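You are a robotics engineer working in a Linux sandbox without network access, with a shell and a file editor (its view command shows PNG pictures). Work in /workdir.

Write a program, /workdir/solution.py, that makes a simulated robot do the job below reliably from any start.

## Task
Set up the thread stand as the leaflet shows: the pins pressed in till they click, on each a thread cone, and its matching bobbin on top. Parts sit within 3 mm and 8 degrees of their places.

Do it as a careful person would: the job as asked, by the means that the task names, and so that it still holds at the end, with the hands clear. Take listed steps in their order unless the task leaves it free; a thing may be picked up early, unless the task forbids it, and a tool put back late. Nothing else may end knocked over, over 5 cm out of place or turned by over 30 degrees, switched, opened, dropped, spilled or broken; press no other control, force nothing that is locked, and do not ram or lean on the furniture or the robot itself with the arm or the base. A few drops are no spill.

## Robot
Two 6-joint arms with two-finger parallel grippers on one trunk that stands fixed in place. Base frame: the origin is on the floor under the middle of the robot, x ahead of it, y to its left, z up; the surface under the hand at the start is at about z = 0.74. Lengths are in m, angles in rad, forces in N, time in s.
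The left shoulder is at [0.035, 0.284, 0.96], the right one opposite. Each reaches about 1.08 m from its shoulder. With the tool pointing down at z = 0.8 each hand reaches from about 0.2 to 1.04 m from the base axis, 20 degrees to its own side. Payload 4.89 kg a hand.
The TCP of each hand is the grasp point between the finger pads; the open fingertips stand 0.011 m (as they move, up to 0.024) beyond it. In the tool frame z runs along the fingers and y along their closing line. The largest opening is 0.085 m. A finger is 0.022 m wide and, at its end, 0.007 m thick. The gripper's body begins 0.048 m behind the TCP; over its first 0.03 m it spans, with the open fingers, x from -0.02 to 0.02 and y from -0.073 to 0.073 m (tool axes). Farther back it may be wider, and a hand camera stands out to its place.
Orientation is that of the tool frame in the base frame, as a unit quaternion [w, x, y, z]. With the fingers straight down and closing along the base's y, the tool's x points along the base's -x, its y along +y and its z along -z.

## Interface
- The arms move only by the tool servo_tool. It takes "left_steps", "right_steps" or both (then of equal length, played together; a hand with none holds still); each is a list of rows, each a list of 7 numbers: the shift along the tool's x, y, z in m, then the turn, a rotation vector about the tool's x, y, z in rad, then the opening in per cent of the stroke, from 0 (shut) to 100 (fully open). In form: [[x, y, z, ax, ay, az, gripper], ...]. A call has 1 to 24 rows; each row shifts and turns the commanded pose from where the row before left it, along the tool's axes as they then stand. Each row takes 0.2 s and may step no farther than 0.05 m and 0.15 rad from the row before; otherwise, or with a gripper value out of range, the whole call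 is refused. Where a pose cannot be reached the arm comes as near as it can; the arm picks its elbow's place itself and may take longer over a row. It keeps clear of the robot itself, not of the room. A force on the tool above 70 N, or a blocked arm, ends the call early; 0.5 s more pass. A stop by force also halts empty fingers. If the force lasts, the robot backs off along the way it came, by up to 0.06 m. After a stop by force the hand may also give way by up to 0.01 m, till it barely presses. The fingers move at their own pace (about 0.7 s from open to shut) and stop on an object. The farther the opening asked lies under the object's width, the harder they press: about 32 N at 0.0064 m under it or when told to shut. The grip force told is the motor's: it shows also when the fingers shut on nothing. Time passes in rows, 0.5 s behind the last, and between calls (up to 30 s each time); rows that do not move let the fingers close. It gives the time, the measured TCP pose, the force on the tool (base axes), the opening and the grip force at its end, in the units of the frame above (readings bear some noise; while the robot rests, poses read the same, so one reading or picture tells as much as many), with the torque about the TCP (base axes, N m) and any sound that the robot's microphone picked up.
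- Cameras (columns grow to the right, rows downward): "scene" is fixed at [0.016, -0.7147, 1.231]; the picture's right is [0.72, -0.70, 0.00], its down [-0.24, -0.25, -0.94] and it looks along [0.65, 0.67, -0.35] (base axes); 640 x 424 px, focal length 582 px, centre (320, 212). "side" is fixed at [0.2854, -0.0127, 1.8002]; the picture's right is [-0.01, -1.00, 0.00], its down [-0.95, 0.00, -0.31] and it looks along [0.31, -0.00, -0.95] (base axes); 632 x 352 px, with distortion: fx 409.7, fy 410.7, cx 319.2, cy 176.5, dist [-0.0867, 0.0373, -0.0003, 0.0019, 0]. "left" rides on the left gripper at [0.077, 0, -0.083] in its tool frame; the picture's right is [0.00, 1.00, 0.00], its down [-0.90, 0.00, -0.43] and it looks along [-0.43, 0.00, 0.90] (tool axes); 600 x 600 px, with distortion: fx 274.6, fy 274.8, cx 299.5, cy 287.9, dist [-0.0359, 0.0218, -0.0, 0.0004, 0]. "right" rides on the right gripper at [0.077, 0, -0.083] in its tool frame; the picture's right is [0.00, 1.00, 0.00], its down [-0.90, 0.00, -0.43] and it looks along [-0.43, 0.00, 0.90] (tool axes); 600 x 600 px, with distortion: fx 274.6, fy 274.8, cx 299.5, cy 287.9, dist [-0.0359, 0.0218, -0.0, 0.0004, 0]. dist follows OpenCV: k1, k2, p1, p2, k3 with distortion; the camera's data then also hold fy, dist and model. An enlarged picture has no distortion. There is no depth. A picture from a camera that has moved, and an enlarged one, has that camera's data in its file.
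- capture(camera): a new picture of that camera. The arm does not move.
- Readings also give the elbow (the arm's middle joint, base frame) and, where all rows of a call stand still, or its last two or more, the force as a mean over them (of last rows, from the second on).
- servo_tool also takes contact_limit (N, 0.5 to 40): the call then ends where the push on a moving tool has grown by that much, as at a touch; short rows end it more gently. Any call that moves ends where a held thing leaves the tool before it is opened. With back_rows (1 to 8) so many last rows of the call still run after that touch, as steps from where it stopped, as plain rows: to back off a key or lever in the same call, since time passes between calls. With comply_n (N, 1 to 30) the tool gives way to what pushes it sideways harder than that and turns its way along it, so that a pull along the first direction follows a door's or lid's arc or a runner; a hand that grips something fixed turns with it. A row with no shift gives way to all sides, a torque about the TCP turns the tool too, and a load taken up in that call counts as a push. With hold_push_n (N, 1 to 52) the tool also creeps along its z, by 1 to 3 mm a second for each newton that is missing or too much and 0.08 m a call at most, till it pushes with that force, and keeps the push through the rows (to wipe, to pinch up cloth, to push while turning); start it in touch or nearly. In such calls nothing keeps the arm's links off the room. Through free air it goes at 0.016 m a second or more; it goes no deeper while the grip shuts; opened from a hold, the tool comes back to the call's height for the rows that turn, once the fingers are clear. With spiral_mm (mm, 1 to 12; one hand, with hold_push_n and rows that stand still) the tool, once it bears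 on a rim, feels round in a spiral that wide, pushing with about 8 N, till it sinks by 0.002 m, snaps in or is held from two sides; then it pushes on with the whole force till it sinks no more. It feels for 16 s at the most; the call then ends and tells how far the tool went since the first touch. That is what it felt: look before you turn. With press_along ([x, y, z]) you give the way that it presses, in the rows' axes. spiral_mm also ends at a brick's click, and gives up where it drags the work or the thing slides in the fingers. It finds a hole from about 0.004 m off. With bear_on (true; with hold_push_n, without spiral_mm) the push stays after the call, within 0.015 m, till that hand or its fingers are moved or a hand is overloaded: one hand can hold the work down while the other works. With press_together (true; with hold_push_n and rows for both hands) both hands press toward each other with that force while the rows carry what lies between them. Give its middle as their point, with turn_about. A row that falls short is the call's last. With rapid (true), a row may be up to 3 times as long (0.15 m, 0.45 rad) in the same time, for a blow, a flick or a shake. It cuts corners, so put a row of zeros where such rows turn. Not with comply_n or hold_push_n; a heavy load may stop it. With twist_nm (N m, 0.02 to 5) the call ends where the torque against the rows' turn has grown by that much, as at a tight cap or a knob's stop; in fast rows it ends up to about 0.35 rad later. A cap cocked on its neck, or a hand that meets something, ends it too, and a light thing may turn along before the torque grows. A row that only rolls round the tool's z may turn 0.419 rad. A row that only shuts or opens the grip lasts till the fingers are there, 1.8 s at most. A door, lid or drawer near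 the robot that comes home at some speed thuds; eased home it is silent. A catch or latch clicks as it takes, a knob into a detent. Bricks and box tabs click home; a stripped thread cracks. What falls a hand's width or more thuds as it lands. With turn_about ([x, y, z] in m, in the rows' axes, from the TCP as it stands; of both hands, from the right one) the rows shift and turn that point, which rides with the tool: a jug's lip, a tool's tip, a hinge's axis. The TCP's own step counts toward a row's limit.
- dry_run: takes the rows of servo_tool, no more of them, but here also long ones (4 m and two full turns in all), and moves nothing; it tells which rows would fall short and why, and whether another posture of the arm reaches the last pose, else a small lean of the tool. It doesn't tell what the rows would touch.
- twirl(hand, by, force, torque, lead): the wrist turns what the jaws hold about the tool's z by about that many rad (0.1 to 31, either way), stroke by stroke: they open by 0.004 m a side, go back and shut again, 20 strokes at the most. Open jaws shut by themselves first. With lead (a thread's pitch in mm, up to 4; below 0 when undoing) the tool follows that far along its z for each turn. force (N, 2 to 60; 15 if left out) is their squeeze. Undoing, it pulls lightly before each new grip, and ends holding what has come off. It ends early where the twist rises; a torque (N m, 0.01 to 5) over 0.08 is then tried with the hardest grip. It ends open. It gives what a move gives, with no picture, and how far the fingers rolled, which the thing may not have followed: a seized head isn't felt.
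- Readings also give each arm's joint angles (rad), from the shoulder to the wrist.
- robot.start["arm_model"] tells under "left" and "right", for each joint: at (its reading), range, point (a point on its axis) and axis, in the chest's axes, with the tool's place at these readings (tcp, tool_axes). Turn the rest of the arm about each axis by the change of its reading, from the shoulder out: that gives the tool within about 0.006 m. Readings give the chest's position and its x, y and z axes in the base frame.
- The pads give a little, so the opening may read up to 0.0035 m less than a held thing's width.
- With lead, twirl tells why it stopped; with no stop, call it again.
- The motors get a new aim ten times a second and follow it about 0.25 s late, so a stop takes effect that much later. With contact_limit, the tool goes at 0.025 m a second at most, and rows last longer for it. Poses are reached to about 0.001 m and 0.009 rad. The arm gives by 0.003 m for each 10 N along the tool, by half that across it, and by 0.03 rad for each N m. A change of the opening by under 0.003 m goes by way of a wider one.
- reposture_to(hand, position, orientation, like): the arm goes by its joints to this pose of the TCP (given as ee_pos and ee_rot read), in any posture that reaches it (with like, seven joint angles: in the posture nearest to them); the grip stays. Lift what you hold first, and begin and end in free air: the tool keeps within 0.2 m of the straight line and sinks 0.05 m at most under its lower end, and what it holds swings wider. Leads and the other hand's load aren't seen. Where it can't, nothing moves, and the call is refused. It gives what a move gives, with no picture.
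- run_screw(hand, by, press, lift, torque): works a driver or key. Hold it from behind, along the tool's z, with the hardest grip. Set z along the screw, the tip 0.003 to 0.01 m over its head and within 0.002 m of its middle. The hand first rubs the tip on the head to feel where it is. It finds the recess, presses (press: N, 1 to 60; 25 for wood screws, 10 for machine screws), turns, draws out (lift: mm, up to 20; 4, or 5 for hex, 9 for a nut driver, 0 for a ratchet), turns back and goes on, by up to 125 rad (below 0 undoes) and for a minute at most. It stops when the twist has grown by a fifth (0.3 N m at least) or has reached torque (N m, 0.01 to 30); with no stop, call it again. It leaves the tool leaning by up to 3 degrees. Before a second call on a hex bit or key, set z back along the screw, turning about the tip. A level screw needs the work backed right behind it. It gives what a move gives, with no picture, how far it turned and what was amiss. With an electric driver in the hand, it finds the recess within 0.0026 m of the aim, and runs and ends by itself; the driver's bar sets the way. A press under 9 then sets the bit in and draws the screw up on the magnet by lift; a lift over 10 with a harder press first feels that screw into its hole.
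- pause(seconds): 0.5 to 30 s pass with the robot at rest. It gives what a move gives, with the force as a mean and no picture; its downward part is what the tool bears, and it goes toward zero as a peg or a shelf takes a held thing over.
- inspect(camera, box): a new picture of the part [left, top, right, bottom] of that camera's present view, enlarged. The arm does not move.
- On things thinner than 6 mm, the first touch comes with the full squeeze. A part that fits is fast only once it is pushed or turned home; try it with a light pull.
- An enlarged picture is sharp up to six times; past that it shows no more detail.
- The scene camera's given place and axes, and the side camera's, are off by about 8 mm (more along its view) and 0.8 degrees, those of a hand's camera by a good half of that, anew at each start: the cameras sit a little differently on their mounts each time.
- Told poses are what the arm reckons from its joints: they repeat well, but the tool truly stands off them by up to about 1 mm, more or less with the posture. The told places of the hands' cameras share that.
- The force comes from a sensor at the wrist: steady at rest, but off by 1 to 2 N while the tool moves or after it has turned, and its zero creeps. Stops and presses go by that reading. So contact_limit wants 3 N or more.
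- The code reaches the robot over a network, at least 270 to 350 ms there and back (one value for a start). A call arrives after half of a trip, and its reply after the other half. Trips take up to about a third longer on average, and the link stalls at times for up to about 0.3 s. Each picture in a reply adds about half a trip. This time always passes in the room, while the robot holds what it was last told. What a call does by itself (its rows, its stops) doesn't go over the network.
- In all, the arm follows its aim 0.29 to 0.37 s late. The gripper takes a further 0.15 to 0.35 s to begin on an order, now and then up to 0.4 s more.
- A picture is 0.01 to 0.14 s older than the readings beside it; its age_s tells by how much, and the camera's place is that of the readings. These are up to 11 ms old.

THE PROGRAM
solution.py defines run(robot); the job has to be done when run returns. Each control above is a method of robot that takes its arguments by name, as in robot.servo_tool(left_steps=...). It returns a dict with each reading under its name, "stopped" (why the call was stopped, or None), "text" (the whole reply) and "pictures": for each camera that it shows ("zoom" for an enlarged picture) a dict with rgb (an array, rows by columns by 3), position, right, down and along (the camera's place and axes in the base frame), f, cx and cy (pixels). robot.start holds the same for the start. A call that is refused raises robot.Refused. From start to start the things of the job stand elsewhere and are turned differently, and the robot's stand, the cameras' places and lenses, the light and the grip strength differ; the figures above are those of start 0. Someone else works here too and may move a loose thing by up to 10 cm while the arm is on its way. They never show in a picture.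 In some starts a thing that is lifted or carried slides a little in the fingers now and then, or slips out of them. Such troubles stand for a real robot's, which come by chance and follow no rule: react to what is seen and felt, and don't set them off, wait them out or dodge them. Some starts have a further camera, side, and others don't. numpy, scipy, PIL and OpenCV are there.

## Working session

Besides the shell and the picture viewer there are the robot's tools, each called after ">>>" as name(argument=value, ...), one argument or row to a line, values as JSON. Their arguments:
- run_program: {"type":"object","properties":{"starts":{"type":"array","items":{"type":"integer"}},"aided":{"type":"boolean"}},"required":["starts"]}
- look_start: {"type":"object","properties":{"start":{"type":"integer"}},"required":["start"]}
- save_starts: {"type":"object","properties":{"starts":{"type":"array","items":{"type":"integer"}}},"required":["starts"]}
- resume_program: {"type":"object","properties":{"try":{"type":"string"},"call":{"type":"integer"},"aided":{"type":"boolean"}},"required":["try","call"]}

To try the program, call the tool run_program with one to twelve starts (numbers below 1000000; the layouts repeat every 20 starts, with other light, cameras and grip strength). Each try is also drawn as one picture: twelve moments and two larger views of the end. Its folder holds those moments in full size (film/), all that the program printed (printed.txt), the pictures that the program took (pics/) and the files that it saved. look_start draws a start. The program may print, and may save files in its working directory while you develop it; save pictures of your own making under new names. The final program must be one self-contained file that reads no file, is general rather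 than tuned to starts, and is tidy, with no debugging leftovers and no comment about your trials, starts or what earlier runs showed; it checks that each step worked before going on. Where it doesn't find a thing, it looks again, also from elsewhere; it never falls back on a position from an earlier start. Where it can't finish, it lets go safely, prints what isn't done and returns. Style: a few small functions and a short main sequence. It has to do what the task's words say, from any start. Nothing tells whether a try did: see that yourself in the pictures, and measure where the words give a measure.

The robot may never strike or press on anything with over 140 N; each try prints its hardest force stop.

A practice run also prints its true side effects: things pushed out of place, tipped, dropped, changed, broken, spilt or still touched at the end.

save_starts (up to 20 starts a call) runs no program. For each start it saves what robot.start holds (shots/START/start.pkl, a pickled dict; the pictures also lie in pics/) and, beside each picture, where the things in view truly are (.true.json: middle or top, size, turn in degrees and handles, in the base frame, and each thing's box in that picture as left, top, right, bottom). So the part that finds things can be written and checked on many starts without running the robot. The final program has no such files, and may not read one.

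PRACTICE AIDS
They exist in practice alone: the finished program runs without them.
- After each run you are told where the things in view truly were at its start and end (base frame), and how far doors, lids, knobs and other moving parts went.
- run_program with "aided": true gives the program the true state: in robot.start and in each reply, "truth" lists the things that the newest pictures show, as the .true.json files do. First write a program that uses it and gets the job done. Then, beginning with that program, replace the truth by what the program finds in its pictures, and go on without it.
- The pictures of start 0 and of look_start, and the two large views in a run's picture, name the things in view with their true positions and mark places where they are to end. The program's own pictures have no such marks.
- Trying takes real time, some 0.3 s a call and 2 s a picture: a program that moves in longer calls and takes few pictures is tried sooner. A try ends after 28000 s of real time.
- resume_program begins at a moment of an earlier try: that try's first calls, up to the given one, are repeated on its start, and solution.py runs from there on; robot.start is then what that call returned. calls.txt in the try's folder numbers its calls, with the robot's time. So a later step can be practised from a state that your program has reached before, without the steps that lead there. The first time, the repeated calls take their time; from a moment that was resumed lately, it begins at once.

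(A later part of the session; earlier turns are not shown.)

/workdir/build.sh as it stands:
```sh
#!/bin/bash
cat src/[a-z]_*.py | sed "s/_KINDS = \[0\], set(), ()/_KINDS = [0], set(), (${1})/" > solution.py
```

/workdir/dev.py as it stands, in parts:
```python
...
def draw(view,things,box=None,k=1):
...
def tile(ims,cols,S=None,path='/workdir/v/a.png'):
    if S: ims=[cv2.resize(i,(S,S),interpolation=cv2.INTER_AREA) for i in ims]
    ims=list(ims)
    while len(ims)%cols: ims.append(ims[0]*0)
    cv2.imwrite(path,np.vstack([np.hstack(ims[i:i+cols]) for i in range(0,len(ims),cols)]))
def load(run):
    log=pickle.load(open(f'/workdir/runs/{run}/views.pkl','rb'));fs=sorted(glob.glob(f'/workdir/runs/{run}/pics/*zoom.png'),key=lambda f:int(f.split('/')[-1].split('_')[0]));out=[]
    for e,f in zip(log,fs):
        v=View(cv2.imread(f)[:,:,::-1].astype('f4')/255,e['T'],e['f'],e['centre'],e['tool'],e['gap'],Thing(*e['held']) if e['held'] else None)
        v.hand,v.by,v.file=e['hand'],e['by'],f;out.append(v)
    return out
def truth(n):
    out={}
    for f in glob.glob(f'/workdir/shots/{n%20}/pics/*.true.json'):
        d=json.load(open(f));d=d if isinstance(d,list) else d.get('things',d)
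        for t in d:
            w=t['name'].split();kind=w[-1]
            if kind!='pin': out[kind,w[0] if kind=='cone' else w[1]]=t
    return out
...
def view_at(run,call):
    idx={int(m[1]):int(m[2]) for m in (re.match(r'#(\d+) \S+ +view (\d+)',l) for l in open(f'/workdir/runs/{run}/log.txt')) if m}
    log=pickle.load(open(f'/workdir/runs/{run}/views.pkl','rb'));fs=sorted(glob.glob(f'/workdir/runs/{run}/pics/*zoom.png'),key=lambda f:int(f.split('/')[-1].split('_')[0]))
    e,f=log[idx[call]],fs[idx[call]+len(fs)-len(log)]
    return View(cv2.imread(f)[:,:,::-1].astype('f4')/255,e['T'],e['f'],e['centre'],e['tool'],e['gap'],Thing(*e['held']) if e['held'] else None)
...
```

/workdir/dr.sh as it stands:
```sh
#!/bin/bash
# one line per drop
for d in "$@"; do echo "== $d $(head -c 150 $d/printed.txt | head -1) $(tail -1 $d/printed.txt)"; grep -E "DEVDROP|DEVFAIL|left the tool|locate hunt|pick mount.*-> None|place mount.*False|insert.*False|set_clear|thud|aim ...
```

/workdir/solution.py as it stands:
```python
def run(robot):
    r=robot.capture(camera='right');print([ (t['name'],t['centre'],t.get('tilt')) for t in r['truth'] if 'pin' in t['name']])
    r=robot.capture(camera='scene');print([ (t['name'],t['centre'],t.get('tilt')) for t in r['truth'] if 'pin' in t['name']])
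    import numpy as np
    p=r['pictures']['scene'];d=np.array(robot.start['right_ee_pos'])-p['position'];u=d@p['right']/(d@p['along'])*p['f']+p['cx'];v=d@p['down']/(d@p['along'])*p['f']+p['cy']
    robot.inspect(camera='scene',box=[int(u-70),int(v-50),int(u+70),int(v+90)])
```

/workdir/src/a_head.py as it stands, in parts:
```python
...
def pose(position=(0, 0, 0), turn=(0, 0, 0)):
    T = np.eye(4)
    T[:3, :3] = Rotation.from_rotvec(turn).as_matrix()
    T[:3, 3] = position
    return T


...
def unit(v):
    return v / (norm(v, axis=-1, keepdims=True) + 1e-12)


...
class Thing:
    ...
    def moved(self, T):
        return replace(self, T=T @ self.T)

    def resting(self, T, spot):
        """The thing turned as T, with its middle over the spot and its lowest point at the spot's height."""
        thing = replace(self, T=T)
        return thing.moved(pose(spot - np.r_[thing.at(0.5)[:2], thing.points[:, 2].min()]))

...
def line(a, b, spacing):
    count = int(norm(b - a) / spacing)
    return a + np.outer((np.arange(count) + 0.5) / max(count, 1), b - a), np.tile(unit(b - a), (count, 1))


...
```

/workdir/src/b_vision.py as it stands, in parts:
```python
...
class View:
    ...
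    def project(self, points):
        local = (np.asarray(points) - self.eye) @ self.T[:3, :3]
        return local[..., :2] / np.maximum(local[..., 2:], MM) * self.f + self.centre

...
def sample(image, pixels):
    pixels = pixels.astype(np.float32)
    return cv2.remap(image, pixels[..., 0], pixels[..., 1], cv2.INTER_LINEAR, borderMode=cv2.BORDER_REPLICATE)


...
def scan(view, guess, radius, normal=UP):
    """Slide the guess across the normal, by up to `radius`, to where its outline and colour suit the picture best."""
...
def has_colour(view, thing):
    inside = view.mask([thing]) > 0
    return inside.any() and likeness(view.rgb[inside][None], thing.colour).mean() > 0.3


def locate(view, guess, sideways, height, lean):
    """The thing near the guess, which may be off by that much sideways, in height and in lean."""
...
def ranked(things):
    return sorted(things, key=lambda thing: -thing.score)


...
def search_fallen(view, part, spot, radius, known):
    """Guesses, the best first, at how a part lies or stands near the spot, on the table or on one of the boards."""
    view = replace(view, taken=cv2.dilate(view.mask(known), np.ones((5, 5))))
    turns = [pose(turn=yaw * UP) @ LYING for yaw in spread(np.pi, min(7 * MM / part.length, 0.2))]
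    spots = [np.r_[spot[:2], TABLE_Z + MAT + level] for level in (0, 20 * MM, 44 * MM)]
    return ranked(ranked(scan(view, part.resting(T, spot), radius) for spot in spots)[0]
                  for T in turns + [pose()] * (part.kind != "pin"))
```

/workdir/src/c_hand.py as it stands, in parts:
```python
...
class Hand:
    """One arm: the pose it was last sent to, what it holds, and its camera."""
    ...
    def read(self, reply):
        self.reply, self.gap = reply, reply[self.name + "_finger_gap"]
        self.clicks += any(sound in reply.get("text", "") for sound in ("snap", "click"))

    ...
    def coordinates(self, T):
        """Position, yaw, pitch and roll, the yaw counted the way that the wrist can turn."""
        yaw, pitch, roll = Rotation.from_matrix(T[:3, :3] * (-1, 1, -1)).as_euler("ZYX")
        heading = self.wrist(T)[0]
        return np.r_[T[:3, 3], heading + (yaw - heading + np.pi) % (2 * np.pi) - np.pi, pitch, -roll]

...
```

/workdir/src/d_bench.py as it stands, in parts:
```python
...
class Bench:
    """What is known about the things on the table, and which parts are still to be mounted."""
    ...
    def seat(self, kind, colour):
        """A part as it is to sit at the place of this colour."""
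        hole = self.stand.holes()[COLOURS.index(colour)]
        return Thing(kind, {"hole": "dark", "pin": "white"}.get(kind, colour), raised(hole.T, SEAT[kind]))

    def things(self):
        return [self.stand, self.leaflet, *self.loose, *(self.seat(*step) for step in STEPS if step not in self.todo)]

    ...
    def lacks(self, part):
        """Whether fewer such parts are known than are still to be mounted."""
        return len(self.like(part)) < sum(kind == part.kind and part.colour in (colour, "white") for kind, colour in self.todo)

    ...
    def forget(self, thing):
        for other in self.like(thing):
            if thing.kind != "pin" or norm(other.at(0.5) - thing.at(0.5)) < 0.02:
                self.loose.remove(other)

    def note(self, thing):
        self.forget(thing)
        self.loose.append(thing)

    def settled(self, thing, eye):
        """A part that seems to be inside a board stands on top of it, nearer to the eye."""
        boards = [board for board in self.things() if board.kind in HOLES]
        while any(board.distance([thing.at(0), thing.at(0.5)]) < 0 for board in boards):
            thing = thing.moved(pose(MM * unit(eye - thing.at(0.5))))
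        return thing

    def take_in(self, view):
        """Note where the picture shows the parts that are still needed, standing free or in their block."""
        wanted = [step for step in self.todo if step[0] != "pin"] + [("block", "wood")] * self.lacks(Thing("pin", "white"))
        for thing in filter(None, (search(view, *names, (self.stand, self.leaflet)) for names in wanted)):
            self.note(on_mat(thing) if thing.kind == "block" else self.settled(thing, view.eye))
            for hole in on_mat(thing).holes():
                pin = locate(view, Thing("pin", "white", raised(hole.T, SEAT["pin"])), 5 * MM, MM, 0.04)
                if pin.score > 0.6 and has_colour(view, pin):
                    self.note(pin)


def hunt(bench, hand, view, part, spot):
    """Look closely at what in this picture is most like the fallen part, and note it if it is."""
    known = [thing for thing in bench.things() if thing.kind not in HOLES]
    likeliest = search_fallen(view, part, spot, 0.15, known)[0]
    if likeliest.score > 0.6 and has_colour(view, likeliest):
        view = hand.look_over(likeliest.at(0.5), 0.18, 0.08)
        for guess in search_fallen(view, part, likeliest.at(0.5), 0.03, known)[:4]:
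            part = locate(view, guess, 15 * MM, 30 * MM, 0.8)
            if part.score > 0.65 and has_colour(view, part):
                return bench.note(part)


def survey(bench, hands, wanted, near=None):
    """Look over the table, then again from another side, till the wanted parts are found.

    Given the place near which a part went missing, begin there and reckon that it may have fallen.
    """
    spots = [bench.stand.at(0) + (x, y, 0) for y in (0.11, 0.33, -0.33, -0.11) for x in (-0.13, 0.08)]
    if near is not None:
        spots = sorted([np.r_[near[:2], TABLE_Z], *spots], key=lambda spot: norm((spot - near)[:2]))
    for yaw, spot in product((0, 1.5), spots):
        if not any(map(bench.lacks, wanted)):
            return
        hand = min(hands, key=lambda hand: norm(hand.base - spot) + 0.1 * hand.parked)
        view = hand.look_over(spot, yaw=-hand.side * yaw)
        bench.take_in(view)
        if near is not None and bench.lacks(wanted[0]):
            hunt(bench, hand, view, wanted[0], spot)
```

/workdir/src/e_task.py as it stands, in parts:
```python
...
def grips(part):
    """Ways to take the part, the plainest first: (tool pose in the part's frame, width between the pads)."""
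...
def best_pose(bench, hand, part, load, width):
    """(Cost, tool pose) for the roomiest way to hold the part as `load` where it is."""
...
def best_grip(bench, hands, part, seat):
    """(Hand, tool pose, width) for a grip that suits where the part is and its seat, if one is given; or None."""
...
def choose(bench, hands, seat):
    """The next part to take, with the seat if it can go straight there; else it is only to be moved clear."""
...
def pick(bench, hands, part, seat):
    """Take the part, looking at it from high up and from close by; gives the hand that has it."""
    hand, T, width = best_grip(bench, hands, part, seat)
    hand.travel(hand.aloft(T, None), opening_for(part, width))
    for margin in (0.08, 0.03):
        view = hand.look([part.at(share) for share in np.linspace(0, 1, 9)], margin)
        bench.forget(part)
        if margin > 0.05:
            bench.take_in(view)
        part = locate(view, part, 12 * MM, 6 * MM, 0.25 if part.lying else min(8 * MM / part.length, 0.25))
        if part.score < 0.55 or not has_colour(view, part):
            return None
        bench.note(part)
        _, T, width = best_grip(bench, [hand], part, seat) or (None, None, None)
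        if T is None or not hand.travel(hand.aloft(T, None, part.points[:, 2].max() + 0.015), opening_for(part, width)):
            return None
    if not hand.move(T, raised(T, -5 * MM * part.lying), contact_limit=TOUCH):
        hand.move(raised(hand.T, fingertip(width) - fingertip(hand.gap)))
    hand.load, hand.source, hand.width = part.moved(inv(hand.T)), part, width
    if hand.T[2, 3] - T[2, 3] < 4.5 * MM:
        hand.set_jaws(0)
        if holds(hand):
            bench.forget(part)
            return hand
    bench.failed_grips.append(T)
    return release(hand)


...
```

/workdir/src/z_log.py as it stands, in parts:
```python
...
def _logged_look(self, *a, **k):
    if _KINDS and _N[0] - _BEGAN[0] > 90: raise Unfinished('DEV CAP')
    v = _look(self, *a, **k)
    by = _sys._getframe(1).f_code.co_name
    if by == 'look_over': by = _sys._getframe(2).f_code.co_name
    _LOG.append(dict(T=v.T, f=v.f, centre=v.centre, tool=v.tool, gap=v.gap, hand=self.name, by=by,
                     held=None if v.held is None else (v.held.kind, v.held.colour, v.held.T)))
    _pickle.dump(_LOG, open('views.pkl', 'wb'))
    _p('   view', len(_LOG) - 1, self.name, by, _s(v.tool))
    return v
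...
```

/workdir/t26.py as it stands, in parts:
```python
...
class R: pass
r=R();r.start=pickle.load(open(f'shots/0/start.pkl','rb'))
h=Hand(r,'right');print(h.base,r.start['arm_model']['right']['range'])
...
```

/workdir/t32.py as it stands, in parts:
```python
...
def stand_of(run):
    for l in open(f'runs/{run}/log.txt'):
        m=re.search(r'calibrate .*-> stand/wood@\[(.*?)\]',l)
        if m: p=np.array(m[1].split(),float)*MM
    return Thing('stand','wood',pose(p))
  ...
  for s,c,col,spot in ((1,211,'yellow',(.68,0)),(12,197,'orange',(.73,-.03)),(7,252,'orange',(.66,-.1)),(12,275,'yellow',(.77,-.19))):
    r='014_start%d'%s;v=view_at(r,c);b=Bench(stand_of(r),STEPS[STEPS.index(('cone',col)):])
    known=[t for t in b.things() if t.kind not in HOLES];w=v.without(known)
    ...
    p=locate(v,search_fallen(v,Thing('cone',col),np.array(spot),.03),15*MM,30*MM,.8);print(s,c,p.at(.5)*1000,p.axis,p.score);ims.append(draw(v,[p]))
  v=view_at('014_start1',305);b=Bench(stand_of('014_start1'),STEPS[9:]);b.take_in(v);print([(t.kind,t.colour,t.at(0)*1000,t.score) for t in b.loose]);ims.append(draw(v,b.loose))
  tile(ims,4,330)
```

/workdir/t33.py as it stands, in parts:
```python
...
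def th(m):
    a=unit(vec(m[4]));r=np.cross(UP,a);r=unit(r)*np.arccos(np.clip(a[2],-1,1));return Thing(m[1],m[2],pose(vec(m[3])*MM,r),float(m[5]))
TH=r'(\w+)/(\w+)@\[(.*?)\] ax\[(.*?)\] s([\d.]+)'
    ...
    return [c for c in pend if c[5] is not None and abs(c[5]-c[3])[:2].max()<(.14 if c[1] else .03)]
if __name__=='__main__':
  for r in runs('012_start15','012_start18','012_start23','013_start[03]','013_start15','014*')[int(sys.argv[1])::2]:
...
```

```bash
cd /workdir && python - <<'E'
p='src/d_bench.py';s=open(p).read()
a=s.index('        for guess in search_fallen');b=s.index('def survey')
s=s[:a]+'''        guesses = search_fallen(view, part, likeliest.at(0.5), 0.03, known)
        part = ranked(locate(view, guess, 15 * MM, 30 * MM, 0.8) for guess in guesses[:3])[0]
        if part.score > 0.65 and has_colour(view, part):
            bench.note(part)


'''+s[b:]
open(p,'w').write(s)
E
head -12 t25.py; cat > t35.py <<'E'
from t33 import *
class R: start=pickle.load(open('shots/0/start.pkl','rb'))
hands=right,left=Hand(R,'right'),Hand(R,'left');right.other,left.other=left,right
def mk(kind,col,mid,ax):
    a=unit(np.array(ax,float));r=unit(np.cross(UP,a))*np.arccos(a[2]);t=Thing(kind,col,pose(turn=r));return t.moved(pose(np.array(mid)*MM-t.at(.5)))
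def bench_for(s,r,step):
    b=Bench(stand_of(r),STEPS[STEPS.index(step):])
    for (k,c),t in truth(s).items():
        if (k,c) in b.todo: b.note(mk(k,c,np.array(t['centre'])*1000,(0,0,1)))
    b.note(Thing('block','wood',b.stand.T@pose((.075,-.235,0))));return b
if __name__=='__main__':
  for s,col,mid,ax in ((1,'yellow',(797.6,76.3,759.6),(-.81,-.59,-.09)),(12,'orange',(831.4,-68.3,759.7),(-.96,.25,-.09)),(12,'yellow',(849,-147,759.5),(-.1,.99,-.08)),(4,'purple',(651,16.7,765.4),(0,.95,-.33)),(7,'blue',(612,-93,791),(-.67,-.5,-.54)),(1,'green',(599,65,793),(0,0,1)),(1,'purple',(574,-34,793),(0,0,1)),(4,'green',(694,49,793),(0,0,1)),(12,'green',(650,-34,793),(0,0,1))):
    b=bench_for(s,'014_start%d'%s,('cone',col));p=mk('cone',col,mid,ax);b.note(p)
    try:
        part,goal=choose(b,hands,b.seat('cone',col));h,T,w=best_grip(b,hands,part,goal);print(s,col,part.kind,part.colour,bool(goal),h.name,h.coordinates(T),w)
    except Unfinished as e: print(s,col,e)
E
python t35.py
```

```text
exec(open('dev.py').read())
class R: pass
import collections
for n in eval(sys.argv[1]):
    r=R();r.start=pickle.load(open(f'shots/{n}/start.pkl','rb'))
    hands=[Hand(r,'right'),Hand(r,'left')]
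    tr=truth(n);pins=[]
    for f in glob.glob(f'/workdir/shots/{n}/pics/*.true.json'):
        d=json.load(open(f));d=d if isinstance(d,list) else d.get('things',d)
        pins+=[t['centre'] for t in d if 'pin' in t['name']]
    pins=np.array(pins);b=np.r_[pins[:,0].min()+.024,pins[:,1].max()-.048,.743]
    block=Thing('block','wood',pose(b));stand=Thing('stand','wood',pose(b-(.075,-.235,0)))
1 yellow cone yellow False right [ 0.79  0.07  0.77  0.63 -0.06 -0.11] 0.033
12 orange cone orange False right [ 0.82 -0.07  0.77  2.89  0.06  0.27] 0.033
12 yellow cone yellow False right [ 0.85 -0.15  0.77  0.11 -0.1   0.08] 0.056
4 purple cone purple False left [0.64 0.02 0.78 0.   0.   0.33] 0.056
7 blue cone blue False right [ 0.6  -0.11  0.8   0.65 -0.55 -0.37] 0.033
1 green cone green True right [ 0.6   0.07  0.82  1.05  0.   -0.  ] 0.033
1 purple cone purple True left [ 0.57 -0.03  0.82  0.    0.   -0.  ] 0.033
4 green cone green True left [ 0.69  0.05  0.82 -1.05  0.    0.  ] 0.033
12 green cone green True right [ 0.65 -0.03  0.82  1.05  0.   -0.  ] 0.033
```

```bash
cd /workdir && python - <<'E'
p='src/d_bench.py';s=open(p).read()
a=s.index('    def settled');b=s.index('    def take_in')
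s=s[:a]+s[b:]
s=s.replace('self.settled(thing, view.eye))','thing)').replace('standing free or in','standing on the table or in')
s=s.replace('''        bench.take_in(view)
        if near is not None and bench.lacks(wanted[0]):
            hunt(bench, hand, view, wanted[0], spot)
''','''        if near is not None:
            hunt(bench, hand, view, wanted[0], spot)
        if any(map(bench.lacks, wanted)):
            bench.take_in(view)
''')
open(p,'w').write(s)
p='src/b_vision.py';s=open(p).read()
s=s.replace('''    return ranked(ranked(scan(view, part.resting(T, spot), radius) for spot in spots)[0]
                  for T in turns + [pose()] * (part.kind != "pin"))''','''    return ranked(ranked(scan(view, part.resting(T, spot), radius) for spot in spots)[0] for T in [pose(), *turns])''')
open(p,'w').write(s)
p='src/e_task.py';s=open(p).read()
s=s.replace('''        bench.forget(part)
        if margin > 0.05:
            bench.take_in(view)
''','''        if margin > 0.05:
            bench.take_in(view)
        bench.forget(part)
''')
open(p,'w').write(s)
E
python t33.py 0 > o1 2>&1 & python t33.py 1 > o2 2>&1; wait; cat o1 o2 | grep pin | awk '{print $1,$2,$5,$7,$9}' | tr '\n' ';'
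cat > t36.py <<'E'
from t33 import *
import t33
for r,calls in (('013_start10',(56,58,61)),('013_start0',(88,118)),('013_start15',(131,57))):
    b=Bench(stand_of(r),list(STEPS))
    for l in open(f'runs/{r}/log.txt'):
        n=int(l.split()[0][1:]) if l[0]=='#' else 0;ts=[th(m) for m in re.finditer(TH,l)]
        if '  note' in l: b.note(ts[0])
        elif 'pick mount' in l: b.forget(ts[0])
        elif 'place place' in l and 'True' in l: b.todo.pop(0)
        elif ' view ' in l and n in calls:
            v=view_at(r,n);known=[t for t in b.things() if t.kind not in HOLES];spot=v.tool[:3,3]-(.04,0,0)
            g=search_fallen(v,Thing('pin','white'),spot,.15 if 'survey' in l else .05,known);print(r,n,l.split()[5],[(x.at(0)*1000,x.axis,round(x.score,2)) for x in g[:2]])
        if n>max(calls): break
E
python t36.py
```

```text
012_start15 116 OK 1.09 0.57;012_start15 133 OK 1.02 0.52;012_start15 167 OK 1.01 0.53;012_start15 198 OK 1.06 0.54;012_start15 306 OK 1.13 0.53;012_start15 337 OK 1.13 0.50;012_start23 102 OK 0.96 0.49;012_start23 121 OK 1.06 0.58;012_start23 134 OK 0.94 0.67;013_start3 53 OK 1.15 0.50;013_start3 87 OK 1.21 0.64;013_start3 132 OK 0.91 0.47;013_start3 215 OK 1.07 0.54;012_start18 52 OK 1.12 0.70;012_start18 83 OK 1.18 0.77;012_start18 160 OK 1.15 0.77;012_start18 191 OK 1.23 0.76;013_start0 53 OK 1.19 0.65;013_start0 149 OK 0.93 0.48;013_start0 213 OK 1.11 0.53;013_start15 88 OK 1.09 0.65;013_start15 162 OK 1.10 0.60;013_start15 230 OK 1.00 0.54;013_start10 56 survey [(array([772.88,  93.84, 763.  ]), array([0., 0., 1.]), 0.87), (array([766.3 ,  92.47, 752.5 ]), array([ 0.92,  0.37, -0.07]), 0.52)]
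013_start10 58 hunt [(array([767.66,  90.15, 787.  ]), array([0., 0., 1.]), 0.82), (array([834.17, 121.98, 796.5 ]), array([-0.91, -0.41, -0.07]), 0.54)]
013_start10 61 survey [(array([772.94,  92.98, 743.  ]), array([0., 0., 1.]), 0.63), (array([729.24, 157.05, 752.5 ]), array([-0.02, -1.  , -0.07]), 0.53)]
```

```bash
cd /workdir && python - <<'E'
p='src/d_bench.py';s=open(p).read()
s=s.replace('''[step for step in self.todo if step[0] != "pin"] + [("block", "wood")] * self.lacks(Thing("pin", "white"))''','''sorted({("block", "wood") if kind == "pin" else (kind, colour) for kind, colour in self.todo})''')
open(p,'w').write(s)
E
./build.sh "'cone','bobbin',"; python -c "import ast;ast.parse(open('solution.py').read())"; sed -i 's/_BEGAN\[0\] > 90/_BEGAN[0] > 75/' src/z_log.py; ./build.sh "'cone','bobbin',"
```

```text
(no output)
```

>>> run_program(
  starts=[1,4,12,13],
  aided=true,
)

```text
start 1: the program ran to its end; ended at 1994 s after 684 calls; force stops 0; side effects: none; picture: runs/016_start1/film.png
truly, at the start (base frame, m): red thread cone middle [0.792, 0.34, 0.771], turned -54.0 degrees; large red bobbin middle [0.772, -0.105, 0.749], turned -10.0 degrees; orange thread cone middle [0.782, 0.246, 0.771], turned 76.0 degrees; large orange bobbin middle [0.503, 0.0, 0.749], turned 138.0 degrees; yellow thread cone middle [0.653, 0.351, 0.771], turned 158.0 degrees; large yellow bobbin middle [0.716, -0.319, 0.749], turned 142.0 degrees; green thread cone middle [0.551, 0.349, 0.771], turned -164.0 degrees; large green bobbin middle [0.543, -0.237, 0.749], turned 69.0 degrees; blue thread cone middle [0.481, 0.227, 0.771], turned 33.0 degrees; large blue bobbin middle [0.478, -0.302, 0.749], turned -126.0 degrees; purple thread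 cone middle [0.483, 0.06, 0.771], turned -101.0 degrees; large purple bobbin middle [0.532, -0.337, 0.749], turned -75.0 degrees; spool pin middle [0.688, -0.167, 0.798], turned -90.0 degrees; spool pin middle [0.688, -0.215, 0.798], turned -90.0 degrees; spool pin middle [0.688, -0.263, 0.798], turned -90.0 degrees; spool pin middle [0.736, -0.167, 0.798], turned -90.0 degrees
truly, at the end (base frame, m): red thread cone middle [0.671, 0.094, 0.824], turned 51.0 degrees; large red bobbin middle [0.828, 0.139, 0.753], turned -33.0 degrees; orange thread cone middle [0.672, 0.021, 0.824], turned 144.0 degrees; large orange bobbin middle [0.672, 0.02, 0.858], turned 141.0 degrees; yellow thread cone middle [0.671, -0.053, 0.824], turned -74.0 degrees; large yellow bobbin middle [0.671, -0.053, 0.858], turned -164.0 degrees; green thread cone middle [0.603, 0.094, 0.802], turned 174.0 degrees; large green bobbin middle [0.603, 0.094, 0.836], turned 44.0 degrees; blue thread cone middle [0.605, -0.017, 0.782], turned -8.0 degrees; large blue bobbin middle [0.475, -0.298, 0.749], turned -142.0 degrees; purple thread cone middle [0.484, 0.301, 0.76], turned 6.0 degrees; large purple bobbin middle [0.628, -0.051, 0.777], turned -90.0 degrees; spool pin middle [0.671, 0.095, 0.824], turned -75.0 degrees; spool pin middle [0.671, -0.053, 0.824], turned -104.0 degrees; spool pin middle [0.603, 0.021, 0.802], turned -90.0 degrees; spool pin middle [0.671, 0.021, 0.824], turned -90.0 degrees
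DEVFAIL cone blue no blue cone can be gripped
DEVFAIL cone purple DEV CAP
DEVFAIL bobbin red DEV CAP
DEVFAIL bobbin blue DEV CAP
DEVFAIL bobbin purple no purple bobbin can be gripped
The thread stand is set up.
t [684, 1994.2] cpu 596

start 4: the program ran to its end; ended at 1955 s after 699 calls; force stops 0; side effects: none; picture: runs/016_start4/film.png
truly, at the start (base frame, m): red thread cone middle [0.617, 0.252, 0.771], turned -86.0 degrees; large red bobbin middle [0.549, -0.073, 0.749], turned 147.0 degrees; orange thread cone middle [0.723, 0.189, 0.771], turned 23.0 degrees; large orange bobbin middle [0.886, -0.023, 0.749], turned 13.0 degrees; yellow thread cone middle [0.56, 0.328, 0.771], turned 160.0 degrees; large yellow bobbin middle [0.605, -0.136, 0.749], turned 2.0 degrees; green thread cone middle [0.873, 0.263, 0.771], turned -85.0 degrees; large green bobbin middle [0.648, -0.239, 0.749], turned 100.0 degrees; blue thread cone middle [0.839, 0.349, 0.771], turned 132.0 degrees; large blue bobbin middle [0.637, -0.001, 0.749], turned 29.0 degrees; purple thread cone middle [0.57, 0.014, 0.771], turned -85.0 degrees; large purple bobbin middle [0.625, 0.127, 0.749], turned 174.0 degrees; spool pin middle [0.788, -0.167, 0.798], turned -90.0 degrees; spool pin middle [0.788, -0.215, 0.798], turned -90.0 degrees; spool pin middle [0.788, -0.263, 0.798], turned -90.0 degrees; spool pin middle [0.836, -0.167, 0.798], turned -90.0 degrees
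truly, at the end (base frame, m): red thread cone middle [0.771, 0.094, 0.824], turned -118.0 degrees; large red bobbin middle [0.772, 0.094, 0.858], turned -20.0 degrees; orange thread cone middle [0.772, 0.021, 0.824], turned 114.0 degrees; large orange bobbin middle [0.772, 0.021, 0.858], turned 7.0 degrees; yellow thread cone middle [0.771, -0.055, 0.824], turned 89.0 degrees; large yellow bobbin middle [0.771, -0.055, 0.858], turned -39.0 degrees; green thread cone middle [0.587, 0.3, 0.76], turned 10.0 degrees; large green bobbin middle [0.647, 0.052, 0.749], turned -36.0 degrees; blue thread cone middle [0.703, 0.021, 0.802], turned 127.0 degrees; large blue bobbin middle [0.731, 0.013, 0.788], turned 124.0 degrees; purple thread cone middle [0.703, -0.053, 0.802], turned -107.0 degrees; large purple bobbin middle [0.703, -0.053, 0.836], turned 178.0 degrees; spool pin middle [0.772, 0.094, 0.825], turned -44.0 degrees; spool pin middle [0.771, -0.054, 0.824], turned -105.0 degrees; spool pin middle [0.703, 0.02, 0.802], turned -90.0 degrees; spool pin middle [0.772, 0.02, 0.824], turned -90.0 degrees
DEVFAIL cone green DEV CAP
DEVFAIL bobbin green DEV CAP
DEVFAIL bobbin blue no blue bobbin can be gripped
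The thread stand is set up.
t [699, 1954.9] cpu 570

start 12: the program ran to its end; ended at 1631 s after 587 calls; force stops 0; side effects: none; picture: runs/016_start12/film.png
truly, at the start (base frame, m): red thread cone middle [0.736, 0.274, 0.771], turned -71.0 degrees; large red bobbin middle [0.525, -0.48, 0.746], turned 0.0 degrees; orange thread cone middle [0.749, 0.08, 0.771], turned -38.0 degrees; large orange bobbin middle [0.659, -0.437, 0.749], turned 161.0 degrees; yellow thread cone middle [0.572, -0.056, 0.771], turned -97.0 degrees; large yellow bobbin middle [0.843, -0.024, 0.749], turned 143.0 degrees; green thread cone middle [0.695, 0.207, 0.771], turned -151.0 degrees; large green bobbin middle [0.52, -0.136, 0.749], turned 11.0 degrees; blue thread cone middle [0.49, 0.042, 0.77], turned -46.0 degrees; large blue bobbin middle [0.838, -0.35, 0.749], turned -54.0 degrees; purple thread cone middle [0.814, 0.176, 0.771], turned -61.0 degrees; large purple bobbin middle [0.823, -0.121, 0.749], turned 118.0 degrees; spool pin middle [0.738, -0.267, 0.798], turned -90.0 degrees; spool pin middle [0.738, -0.315, 0.798], turned -90.0 degrees; spool pin middle [0.738, -0.363, 0.798], turned -90.0 degrees; spool pin middle [0.786, -0.267, 0.798], turned -90.0 degrees
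truly, at the end (base frame, m): red thread cone middle [0.722, -0.006, 0.824], turned -87.0 degrees; large red bobbin middle [0.673, -0.106, 0.777], turned 16.0 degrees; orange thread cone middle [0.722, -0.079, 0.824], turned -158.0 degrees; large orange bobbin middle [0.722, -0.079, 0.858], turned 121.0 degrees; yellow thread cone middle [0.72, -0.154, 0.824], turned -89.0 degrees; large yellow bobbin middle [0.868, -0.186, 0.749], turned 35.0 degrees; green thread cone middle [0.652, -0.005, 0.802], turned 143.0 degrees; large green bobbin middle [0.652, -0.005, 0.836], turned -148.0 degrees; blue thread cone middle [0.653, -0.079, 0.802], turned 99.0 degrees; large blue bobbin middle [0.653, -0.078, 0.836], turned 99.0 degrees; purple thread cone middle [0.653, -0.153, 0.802], turned -38.0 degrees; large purple bobbin middle [0.654, -0.153, 0.836], turned 113.0 degrees; spool pin middle [0.721, -0.006, 0.824], turned -105.0 degrees; spool pin middle [0.721, -0.154, 0.824], turned -120.0 degrees; spool pin middle [0.653, -0.079, 0.802], turned -90.0 degrees; spool pin middle [0.721, -0.08, 0.824], turned -105.0 degrees
DEVFAIL bobbin red no red bobbin can be gripped
DEVFAIL bobbin yellow no yellow bobbin can be gripped
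The thread stand is set up.
t [587, 1631.1] cpu 477

start 13: the program ran to its end; ended at 1652 s after 593 calls; force stops 0; side effects: none; picture: runs/016_start13/film.png
truly, at the start (base frame, m): red thread cone middle [0.603, 0.292, 0.771], turned -105.0 degrees; large red bobbin middle [0.465, -0.089, 0.749], turned 98.0 degrees; orange thread cone middle [0.467, 0.149, 0.771], turned 40.0 degrees; large orange bobbin middle [0.6, -0.32, 0.749], turned 27.0 degrees; yellow thread cone middle [0.509, 0.366, 0.771], turned 127.0 degrees; large yellow bobbin middle [0.782, 0.049, 0.749], turned -160.0 degrees; green thread cone middle [0.471, 0.271, 0.771], turned -35.0 degrees; large green bobbin middle [0.648, -0.369, 0.747], turned -68.0 degrees; blue thread cone middle [0.723, 0.214, 0.771], turned 30.0 degrees; large blue bobbin middle [0.511, -0.202, 0.749], turned -88.0 degrees; purple thread cone middle [0.603, 0.227, 0.771], turned -179.0 degrees; large purple bobbin middle [0.465, -0.226, 0.749], turned 175.0 degrees; spool pin middle [0.688, -0.167, 0.798], turned -90.0 degrees; spool pin middle [0.688, -0.215, 0.798], turned -90.0 degrees; spool pin middle [0.688, -0.263, 0.798], turned -90.0 degrees; spool pin middle [0.736, -0.167, 0.798], turned -90.0 degrees
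truly, at the end (base frame, m): red thread cone middle [0.67, 0.093, 0.824], turned 83.0 degrees; large red bobbin middle [0.617, 0.049, 0.771], turned 87.0 degrees; orange thread cone middle [0.67, 0.019, 0.824], turned -9.0 degrees; large orange bobbin middle [0.67, 0.019, 0.858], turned 51.0 degrees; yellow thread cone middle [0.67, -0.054, 0.824], turned 84.0 degrees; large yellow bobbin middle [0.671, -0.054, 0.858], turned 108.0 degrees; green thread cone middle [0.602, 0.095, 0.802], turned 52.0 degrees; large green bobbin middle [0.602, 0.094, 0.836], turned -70.0 degrees; blue thread cone middle [0.602, 0.021, 0.802], turned -7.0 degrees; large blue bobbin middle [0.603, 0.021, 0.836], turned -133.0 degrees; purple thread cone middle [0.602, -0.054, 0.802], turned 128.0 degrees; large purple bobbin middle [0.602, -0.054, 0.836], turned -40.0 degrees; spool pin middle [0.67, 0.094, 0.824], turned -90.0 degrees; spool pin middle [0.671, -0.054, 0.824], turned -90.0 degrees; spool pin middle [0.602, 0.02, 0.802], turned -90.0 degrees; spool pin middle [0.67, 0.02, 0.824], turned -105.0 degrees
DEVFAIL cone green DEV CAP
DEVFAIL bobbin red no red bobbin can be gripped
The thread stand is set up.
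t [593, 1651.4] cpu 478
```

```bash
cd /workdir; W=700 ./dr.sh runs/016* | grep -E "==|FAIL|pick None|False|aim" | sed -E 's/cone\/|bobbin\///g; s/ at row//; s/#[0-9]+ heard: thud;//g'
```

```text
== runs/016_start1 DEVFAIL cone blue no blue cone can be gripped t [684, 1994.2] cpu 596
#319 DROP 11 of 15;#331 pick None ;#331 DEVFAIL cone blue no blue cone can be gripped;
#338 DROP 9 of 13;#361 set_clear;#375 insert place left T[600.2 -49.6 826.4][-1.045 -0.497 0.002] -> False ;#380 insert place left T[599.9 -48.7 826.4][-1.043 -0.525 -0.003] -> False ;#385 insert place left T[600.4 -47.9 826.2][-1.042 -0.553 -0.007] -> False ;#390 insert place left T[599. -46. 825.2][-1.039 -0.579 -0.012] -> False ;#395 insert place left T[599. -56.8 826.8][ 0.79 -0.581 -0.012] -> False ;#400 insert place left T[596.8 -59.7 824.4][ 0.789 -0.578 -0.015] -> False ;#405 insert place left T[600.5 -56.8 827.7][ 0.8 -0.546 -0.023] -> False ;#411 DEVFAIL cone purple DEV CAP;
#419 DROP 12 of 14;#449 pick None ;#488 DEVFAIL bobbin red DEV CAP;
#591 DROP 4 of 17;#612 aim place right bobbin blue -> None ;#616 aim place right bobbin blue -> None ;#620 aim place right bobbin blue -> None ;#624 aim place right bobbin blue -> None ;#628 aim place right bobbin blue -> None ;#632 aim place right bobbin blue -> None ;#636 aim place right bobbin blue -> None ;#655 aim place right bobbin blue -> None ;#659 aim place right bobbin blue -> None ;#660 DEVFAIL bobbin blue DEV CAP;
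#671 DROP 14 of 16;#683 pick None ;#683 DEVFAIL bobbin purple no purple bobbin can be gripped;
== runs/016_start12 DEVFAIL bobbin red no red bobbin can be gripped t [587, 1631.1] cpu 477
#143 DROP 2 of 16;#177 pick None ;#179 pick None ;
#401 DROP 15 of 21;#411 DEVFAIL bobbin red no red bobbin can be gripped;
#452 DROP 9 of 13;#473 set_clear;#473 DEVFAIL bobbin yellow no yellow bobbin can be gripped;
== runs/016_start13 DEVFAIL cone green DEV CAP t [593, 1651.4] cpu 478
#257 DROP 12 of 14;#279 set_clear;#290 aim place left cone green -> None ;#292 aim place left cone green -> None ;#294 aim place left cone green -> None ;#296 aim place left cone green -> None ;#298 aim place left cone green -> None ;#300 aim place left cone green -> None ;#302 aim place left cone green -> None ;#327 DEVFAIL cone green DEV CAP;
#418 DROP 10 of 16;#429 DEVFAIL bobbin red no red bobbin can be gripped;
== runs/016_start4 DEVFAIL cone green DEV CAP t [699, 1954.9] cpu 570
#175 DROP 11 of 13;#201 set_clear;#204 pick None ;#216 set_clear;
#272 DROP 5 of 14;#299 set_clear;#301 pick None ;#312 set_clear;#314 pick None ;#325 set_clear;#327 pick None ;#338 set_clear;#340 pick None ;#341 DEVFAIL cone green DEV CAP;
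#535 DROP 10 of 17;#556 aim place right bobbin green -> None ;#560 aim place right bobbin green -> None ;#564 aim place right bobbin green -> None ;#568 aim place right bobbin green -> None ;#572 aim place right bobbin green -> None ;#578 aim place right bobbin green -> None ;#582 aim place right bobbin green -> None ;#601 aim place right bobbin green -> None ;#604 DEVFAIL bobbin green DEV CAP;
#615 DROP 9 of 11;#666 DEVFAIL bobbin blue no blue bobbin can be gripped;
```

```bash
cd /workdir && F() { awk -v a=$2 -v b=$3 '{n=substr($1,2)+0} n>=a && n<=b' runs/016_start$1/log.txt | grep -E "$4" | sed -E 's/ +/ /g; s/ t=[0-9]+//; s/\([0-9.]+s\)//; s/(locate \w+|best_grip|choose|best_pose|aim) .*->/\1/' | cut -c1-150; echo; }
F 1 329 331 "note|locate pick|best_grip|choose"; F 1 368 376 "see_load|locate aim|servo|TRUE purple t"; F 13 288 292 "see_load|locate aim|TRUE green t"; F 4 299 301 "locate pick|best_grip"; F 12 175 179 "locate pick|best_grip|TRUE red t"; F 1 427 452 "note|locate pick|best_grip|TRUE large red"
python -c "
from dev import *
ims=[]
for s,c in ((1,329),(1,372),(13,290),(4,301),(1,447),(1,681),(12,411),(12,462),(13,429),(4,666)):
    r='016_start%d'%s
    for d in (0,-1,1):
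        try: ims.append(draw(view_at(r,c+d),[]));break
        except KeyError: pass
tile(ims,5,280)"
```

```text
#329 note cone/blue@[603.5 10.4 784.5] ax[ 0.068 -0.993 -0.093] s0.90
#329 choose (cone/blue@[603.5 10.4 784.5] ax[ 0.068 -0.993 -0.093] s0.90 None) 
#329 best_grip (left T[602.4 -18.4 793.5][-1.51 0.065 0.262] 0.033) 
#331 locate pick cone/blue@[603.5 10.4 784.1] ax[ 0.068 -0.993 -0.097] s0.82 
#331 best_grip None 
#331 choose (cone/purple@[483.5 59.8 743.1] ax[ 0. -0. 1.] s0.97 cone/purple@[603. -53.1 774. ] ax[0. 0. 1.] s0.00) 
#331 best_grip (left T[483.5 59.8 796.7][-1.309 0. -0. ] 0.033) 

#368 servo l 3 {'contact_limit': 4} [487.1 276.1 761.9] F [-0.7, -0.1, 1.7] gap 41.3 0.0 stopped in row 3 (left hand): TOUCH
#369 servo l 1 [487.2 276. 762.9] F [-0.4, 0.2, 0.1] gap 41.3 0.0 
#370 servo l 1 [487.3 275.9 763.1] F [-0.1, 0.1, 1.1] gap 32.5 20.7 
#371 servo l 24 [607. -59. 936.4] F [0.9, 0.1, -0.9] gap 32.5 20.6 
#371 TRUE purple thread cone [0.61, -0.063, 0.913] tilt 0 [0.884, 0.941]
#372 locate see_load cone/purple@[610.9 -64. 884.5] ax[-0.006 0.001 1. ] s0.93 
#372 locate see_load cone/purple@[610.9 -64. 884.7] ax[-0.009 0.005 1. ] s0.93 
#372 locate aim pin/white@[602.7 -53.9 753. ] ax[-0. -0. 1.] s0.69 
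#373 servo l 2 [599.2 -48.7 908.9] F [0.7, 0.5, -0.7] gap 32.5 20.9 
#373 TRUE purple thread cone [0.602, -0.053, 0.885] tilt 0 [0.857, 0.913]
#374 servo l 3 {'contact_limit': 4} [599.8 -49.5 848. ] F [1.0, -1.6, 0.2] gap 32.5 20.5 stopped in row 3 (left hand): TOUCH
#374 TRUE purple thread cone [0.603, -0.054, 0.824] tilt 2 [0.795, 0.853]
#375 servo l 1 [599.9 -49.4 848.1] F [0.7, -0.9, -0.1] gap 32.5 20.5 
#376 servo l 8 [605.6 -60.7 936.7] F [0.1, 0.1, -0.5] gap 32.5 20.4 
#376 TRUE purple thread cone [0.608, -0.065, 0.912] tilt 2 [0.883, 0.941]

#288 TRUE green thread cone [0.635, 0.084, 0.932] tilt 41 [0.892, 0.971]
#289 TRUE green thread cone [0.636, 0.083, 0.916] tilt 41 [0.877, 0.955]
#290 locate see_load cone/green@[613.8 87.8 906.3] ax[-0.003 -0.005 1. ] s0.46 
#290 locate see_load cone/green@[613.2 85.9 904.5] ax[0.097 0.003 0.995] s0.59 
#291 TRUE green thread cone [0.635, 0.088, 0.898] tilt 47 [0.859, 0.938]
#292 locate see_load cone/green@[613.7 91.7 875. ] ax[-0.002 0.004 1. ] s0.41 
#292 locate see_load cone/green@[607.3 90.9 891.7] ax[-0.009 0.035 0.999] s0.41 

#299 best_grip (left T[588.3 288.7 767.1][-1.442 1.141 -0. ] 0.033) 
#301 locate pick cone/green@[582.6 326.6 763.7] ax[ 0.141 -0.986 -0.088] s0.82 
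#301 best_grip None 
#301 best_grip (left T[586.6 298.3 772.8][-1.428 0.059 0.001] 0.033) 

#177 best_grip (left T[750. 81.5 796.6][-1.309 -0.001 0.001] 0.033) 
#179 locate pick cone/orange@[740.3 82.1 742.9] ax[-0.005 0.03 1. ] s0.26 

#447 note bobbin/red@[ 599.2 -423.1 801.4] ax[-0.35 -0.926 -0.141] s0.65
#447 best_grip (right T[ 596.4 -430.4 819.8][-1.932 0.113 0.001] 0.025) 
#449 locate pick bobbin/red@[ 603.7 -413.2 800.6] ax[-0.355 -0.925 -0.135] s0.27 
```

View /workdir/v/a.png

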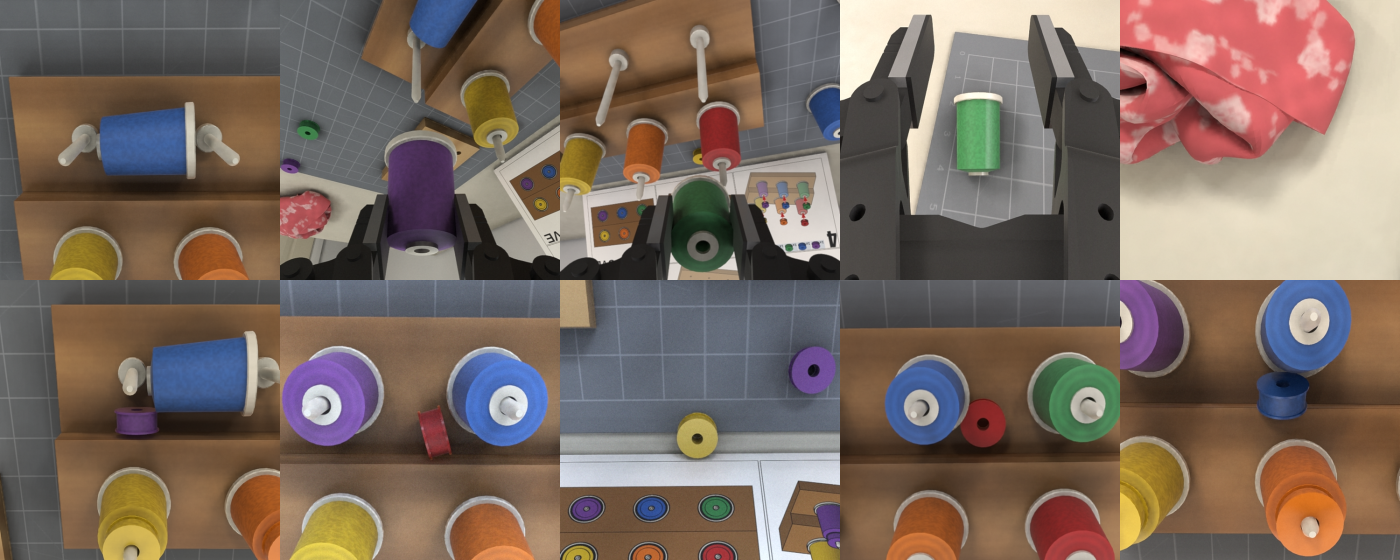

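```bash
cd /workdir && cat > t37.py <<'E'
from t35 import *
b=bench_for(4,'016_start4',('cone','green'))
for p in (mk('cone','green',(586.5,299,761.2),(.141,-.986,-.088)),mk('cone','green',(585.3,300.3,762.2),(.129,-.989,-.07))):
    b.note(p)
    for i,(g,w) in enumerate(grips(p)):
        l=replace(p,T=inv(g));c=[best_pose(b,left,x,l,w)[0] for x in (p,b.seat('cone','green'))]
        if 7<i<15: print(i,np.round(c,2),end=';')
    print()
# rectified strips at table level around the leaflet's foot
ims=[]
for r,c in (('014_start1',225),('014_start12',204),('014_start12',295),('016_start12',462),('014_start7',252),('014_start1',211)):
    v=view_at(r,c);st=stand_of(r).at(0);y0=v.tool[1,3]
    x,y=np.meshgrid(st[0]+np.arange(.15,.23,.0002),y0+np.arange(-.04,.04,.0004),indexing='ij')
    im=(sample(v.rgb,v.project(np.dstack([x,y,0*x+.74])))[:,:,::-1]*255).astype('u1').copy()
    for k in range(16,23): cv2.line(im,(0,(k-15)*50),(15,(k-15)*50),(0,0,255));cv2.putText(im,str(k*10),(16,(k-15)*50+4),0,.4,(0,0,255))
    ims.append(im)
tile(ims,6)
E
python t37.py; grep -E "choose|best_grip" runs/016_start4/log.txt | awk '{n=substr($1,2)+0} n>=299 && n<=301' | cut -c1-300; grep "note" runs/016_start4/log.txt | awk '{n=substr($1,2)+0} n>=270 && n<=330' | cut -c1-100
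```

```text
8 [ inf 1.58];9 [ inf 1.45];10 [ inf 1.03];11 [ inf 1.12];12 [ inf 1.17];13 [ inf 1.45];14 [ inf 1.91];
8 [12.16  1.58];9 [14.43  1.45];10 [ inf 1.03];11 [ inf 1.12];12 [ inf 1.17];13 [14.43  1.45];14 [ inf 1.91];
#299 t=831 choose mount  (right left) cone/green@[702.9  93.1 774. ] ax[0. 0. 1.] s0.00 -> (cone/green@[583.4 326.8 764.2] ax[ 0.129 -0.989 -0.07 ] s0.87 cone/green@[702.9  93.1 774. ] ax[0. 0. 1.] s0.00) (0.6s)
#299 t=831 best_grip pick  (right left) cone/green@[583.4 326.8 764.2] ax[ 0.129 -0.989 -0.07 ] s0.87 cone/green@[702.9  93.1 774. ] ax[0. 0. 1.] s0.00 -> (left T[588.3 288.7 767.1][-1.442  1.141 -0.   ] 0.033) (0.6s)
#301 t=836 best_grip pick  (left) cone/green@[582.6 326.6 763.7] ax[ 0.141 -0.986 -0.088] s0.82 cone/green@[702.9  93.1 774. ] ax[0. 0. 1.] s0.00 -> None (0.3s)
#301 t=836 choose mount  (right left) cone/green@[702.9  93.1 774. ] ax[0. 0. 1.] s0.00 -> (cone/green@[582.6 326.6 763.7] ax[ 0.141 -0.986 -0.088] s0.82 None) (0.6s)
#301 t=836 best_grip pick  (right left) cone/green@[582.6 326.6 763.7] ax[ 0.141 -0.986 -0.088] s0.82 None -> (left T[586.6 298.3 772.8][-1.428  0.059  0.001] 0.033) (0.0s)
#288 t=781   note cone/green@[747.8 361.8 762.6] ax[ 0.818 -0.566 -0.097] s0.80
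```

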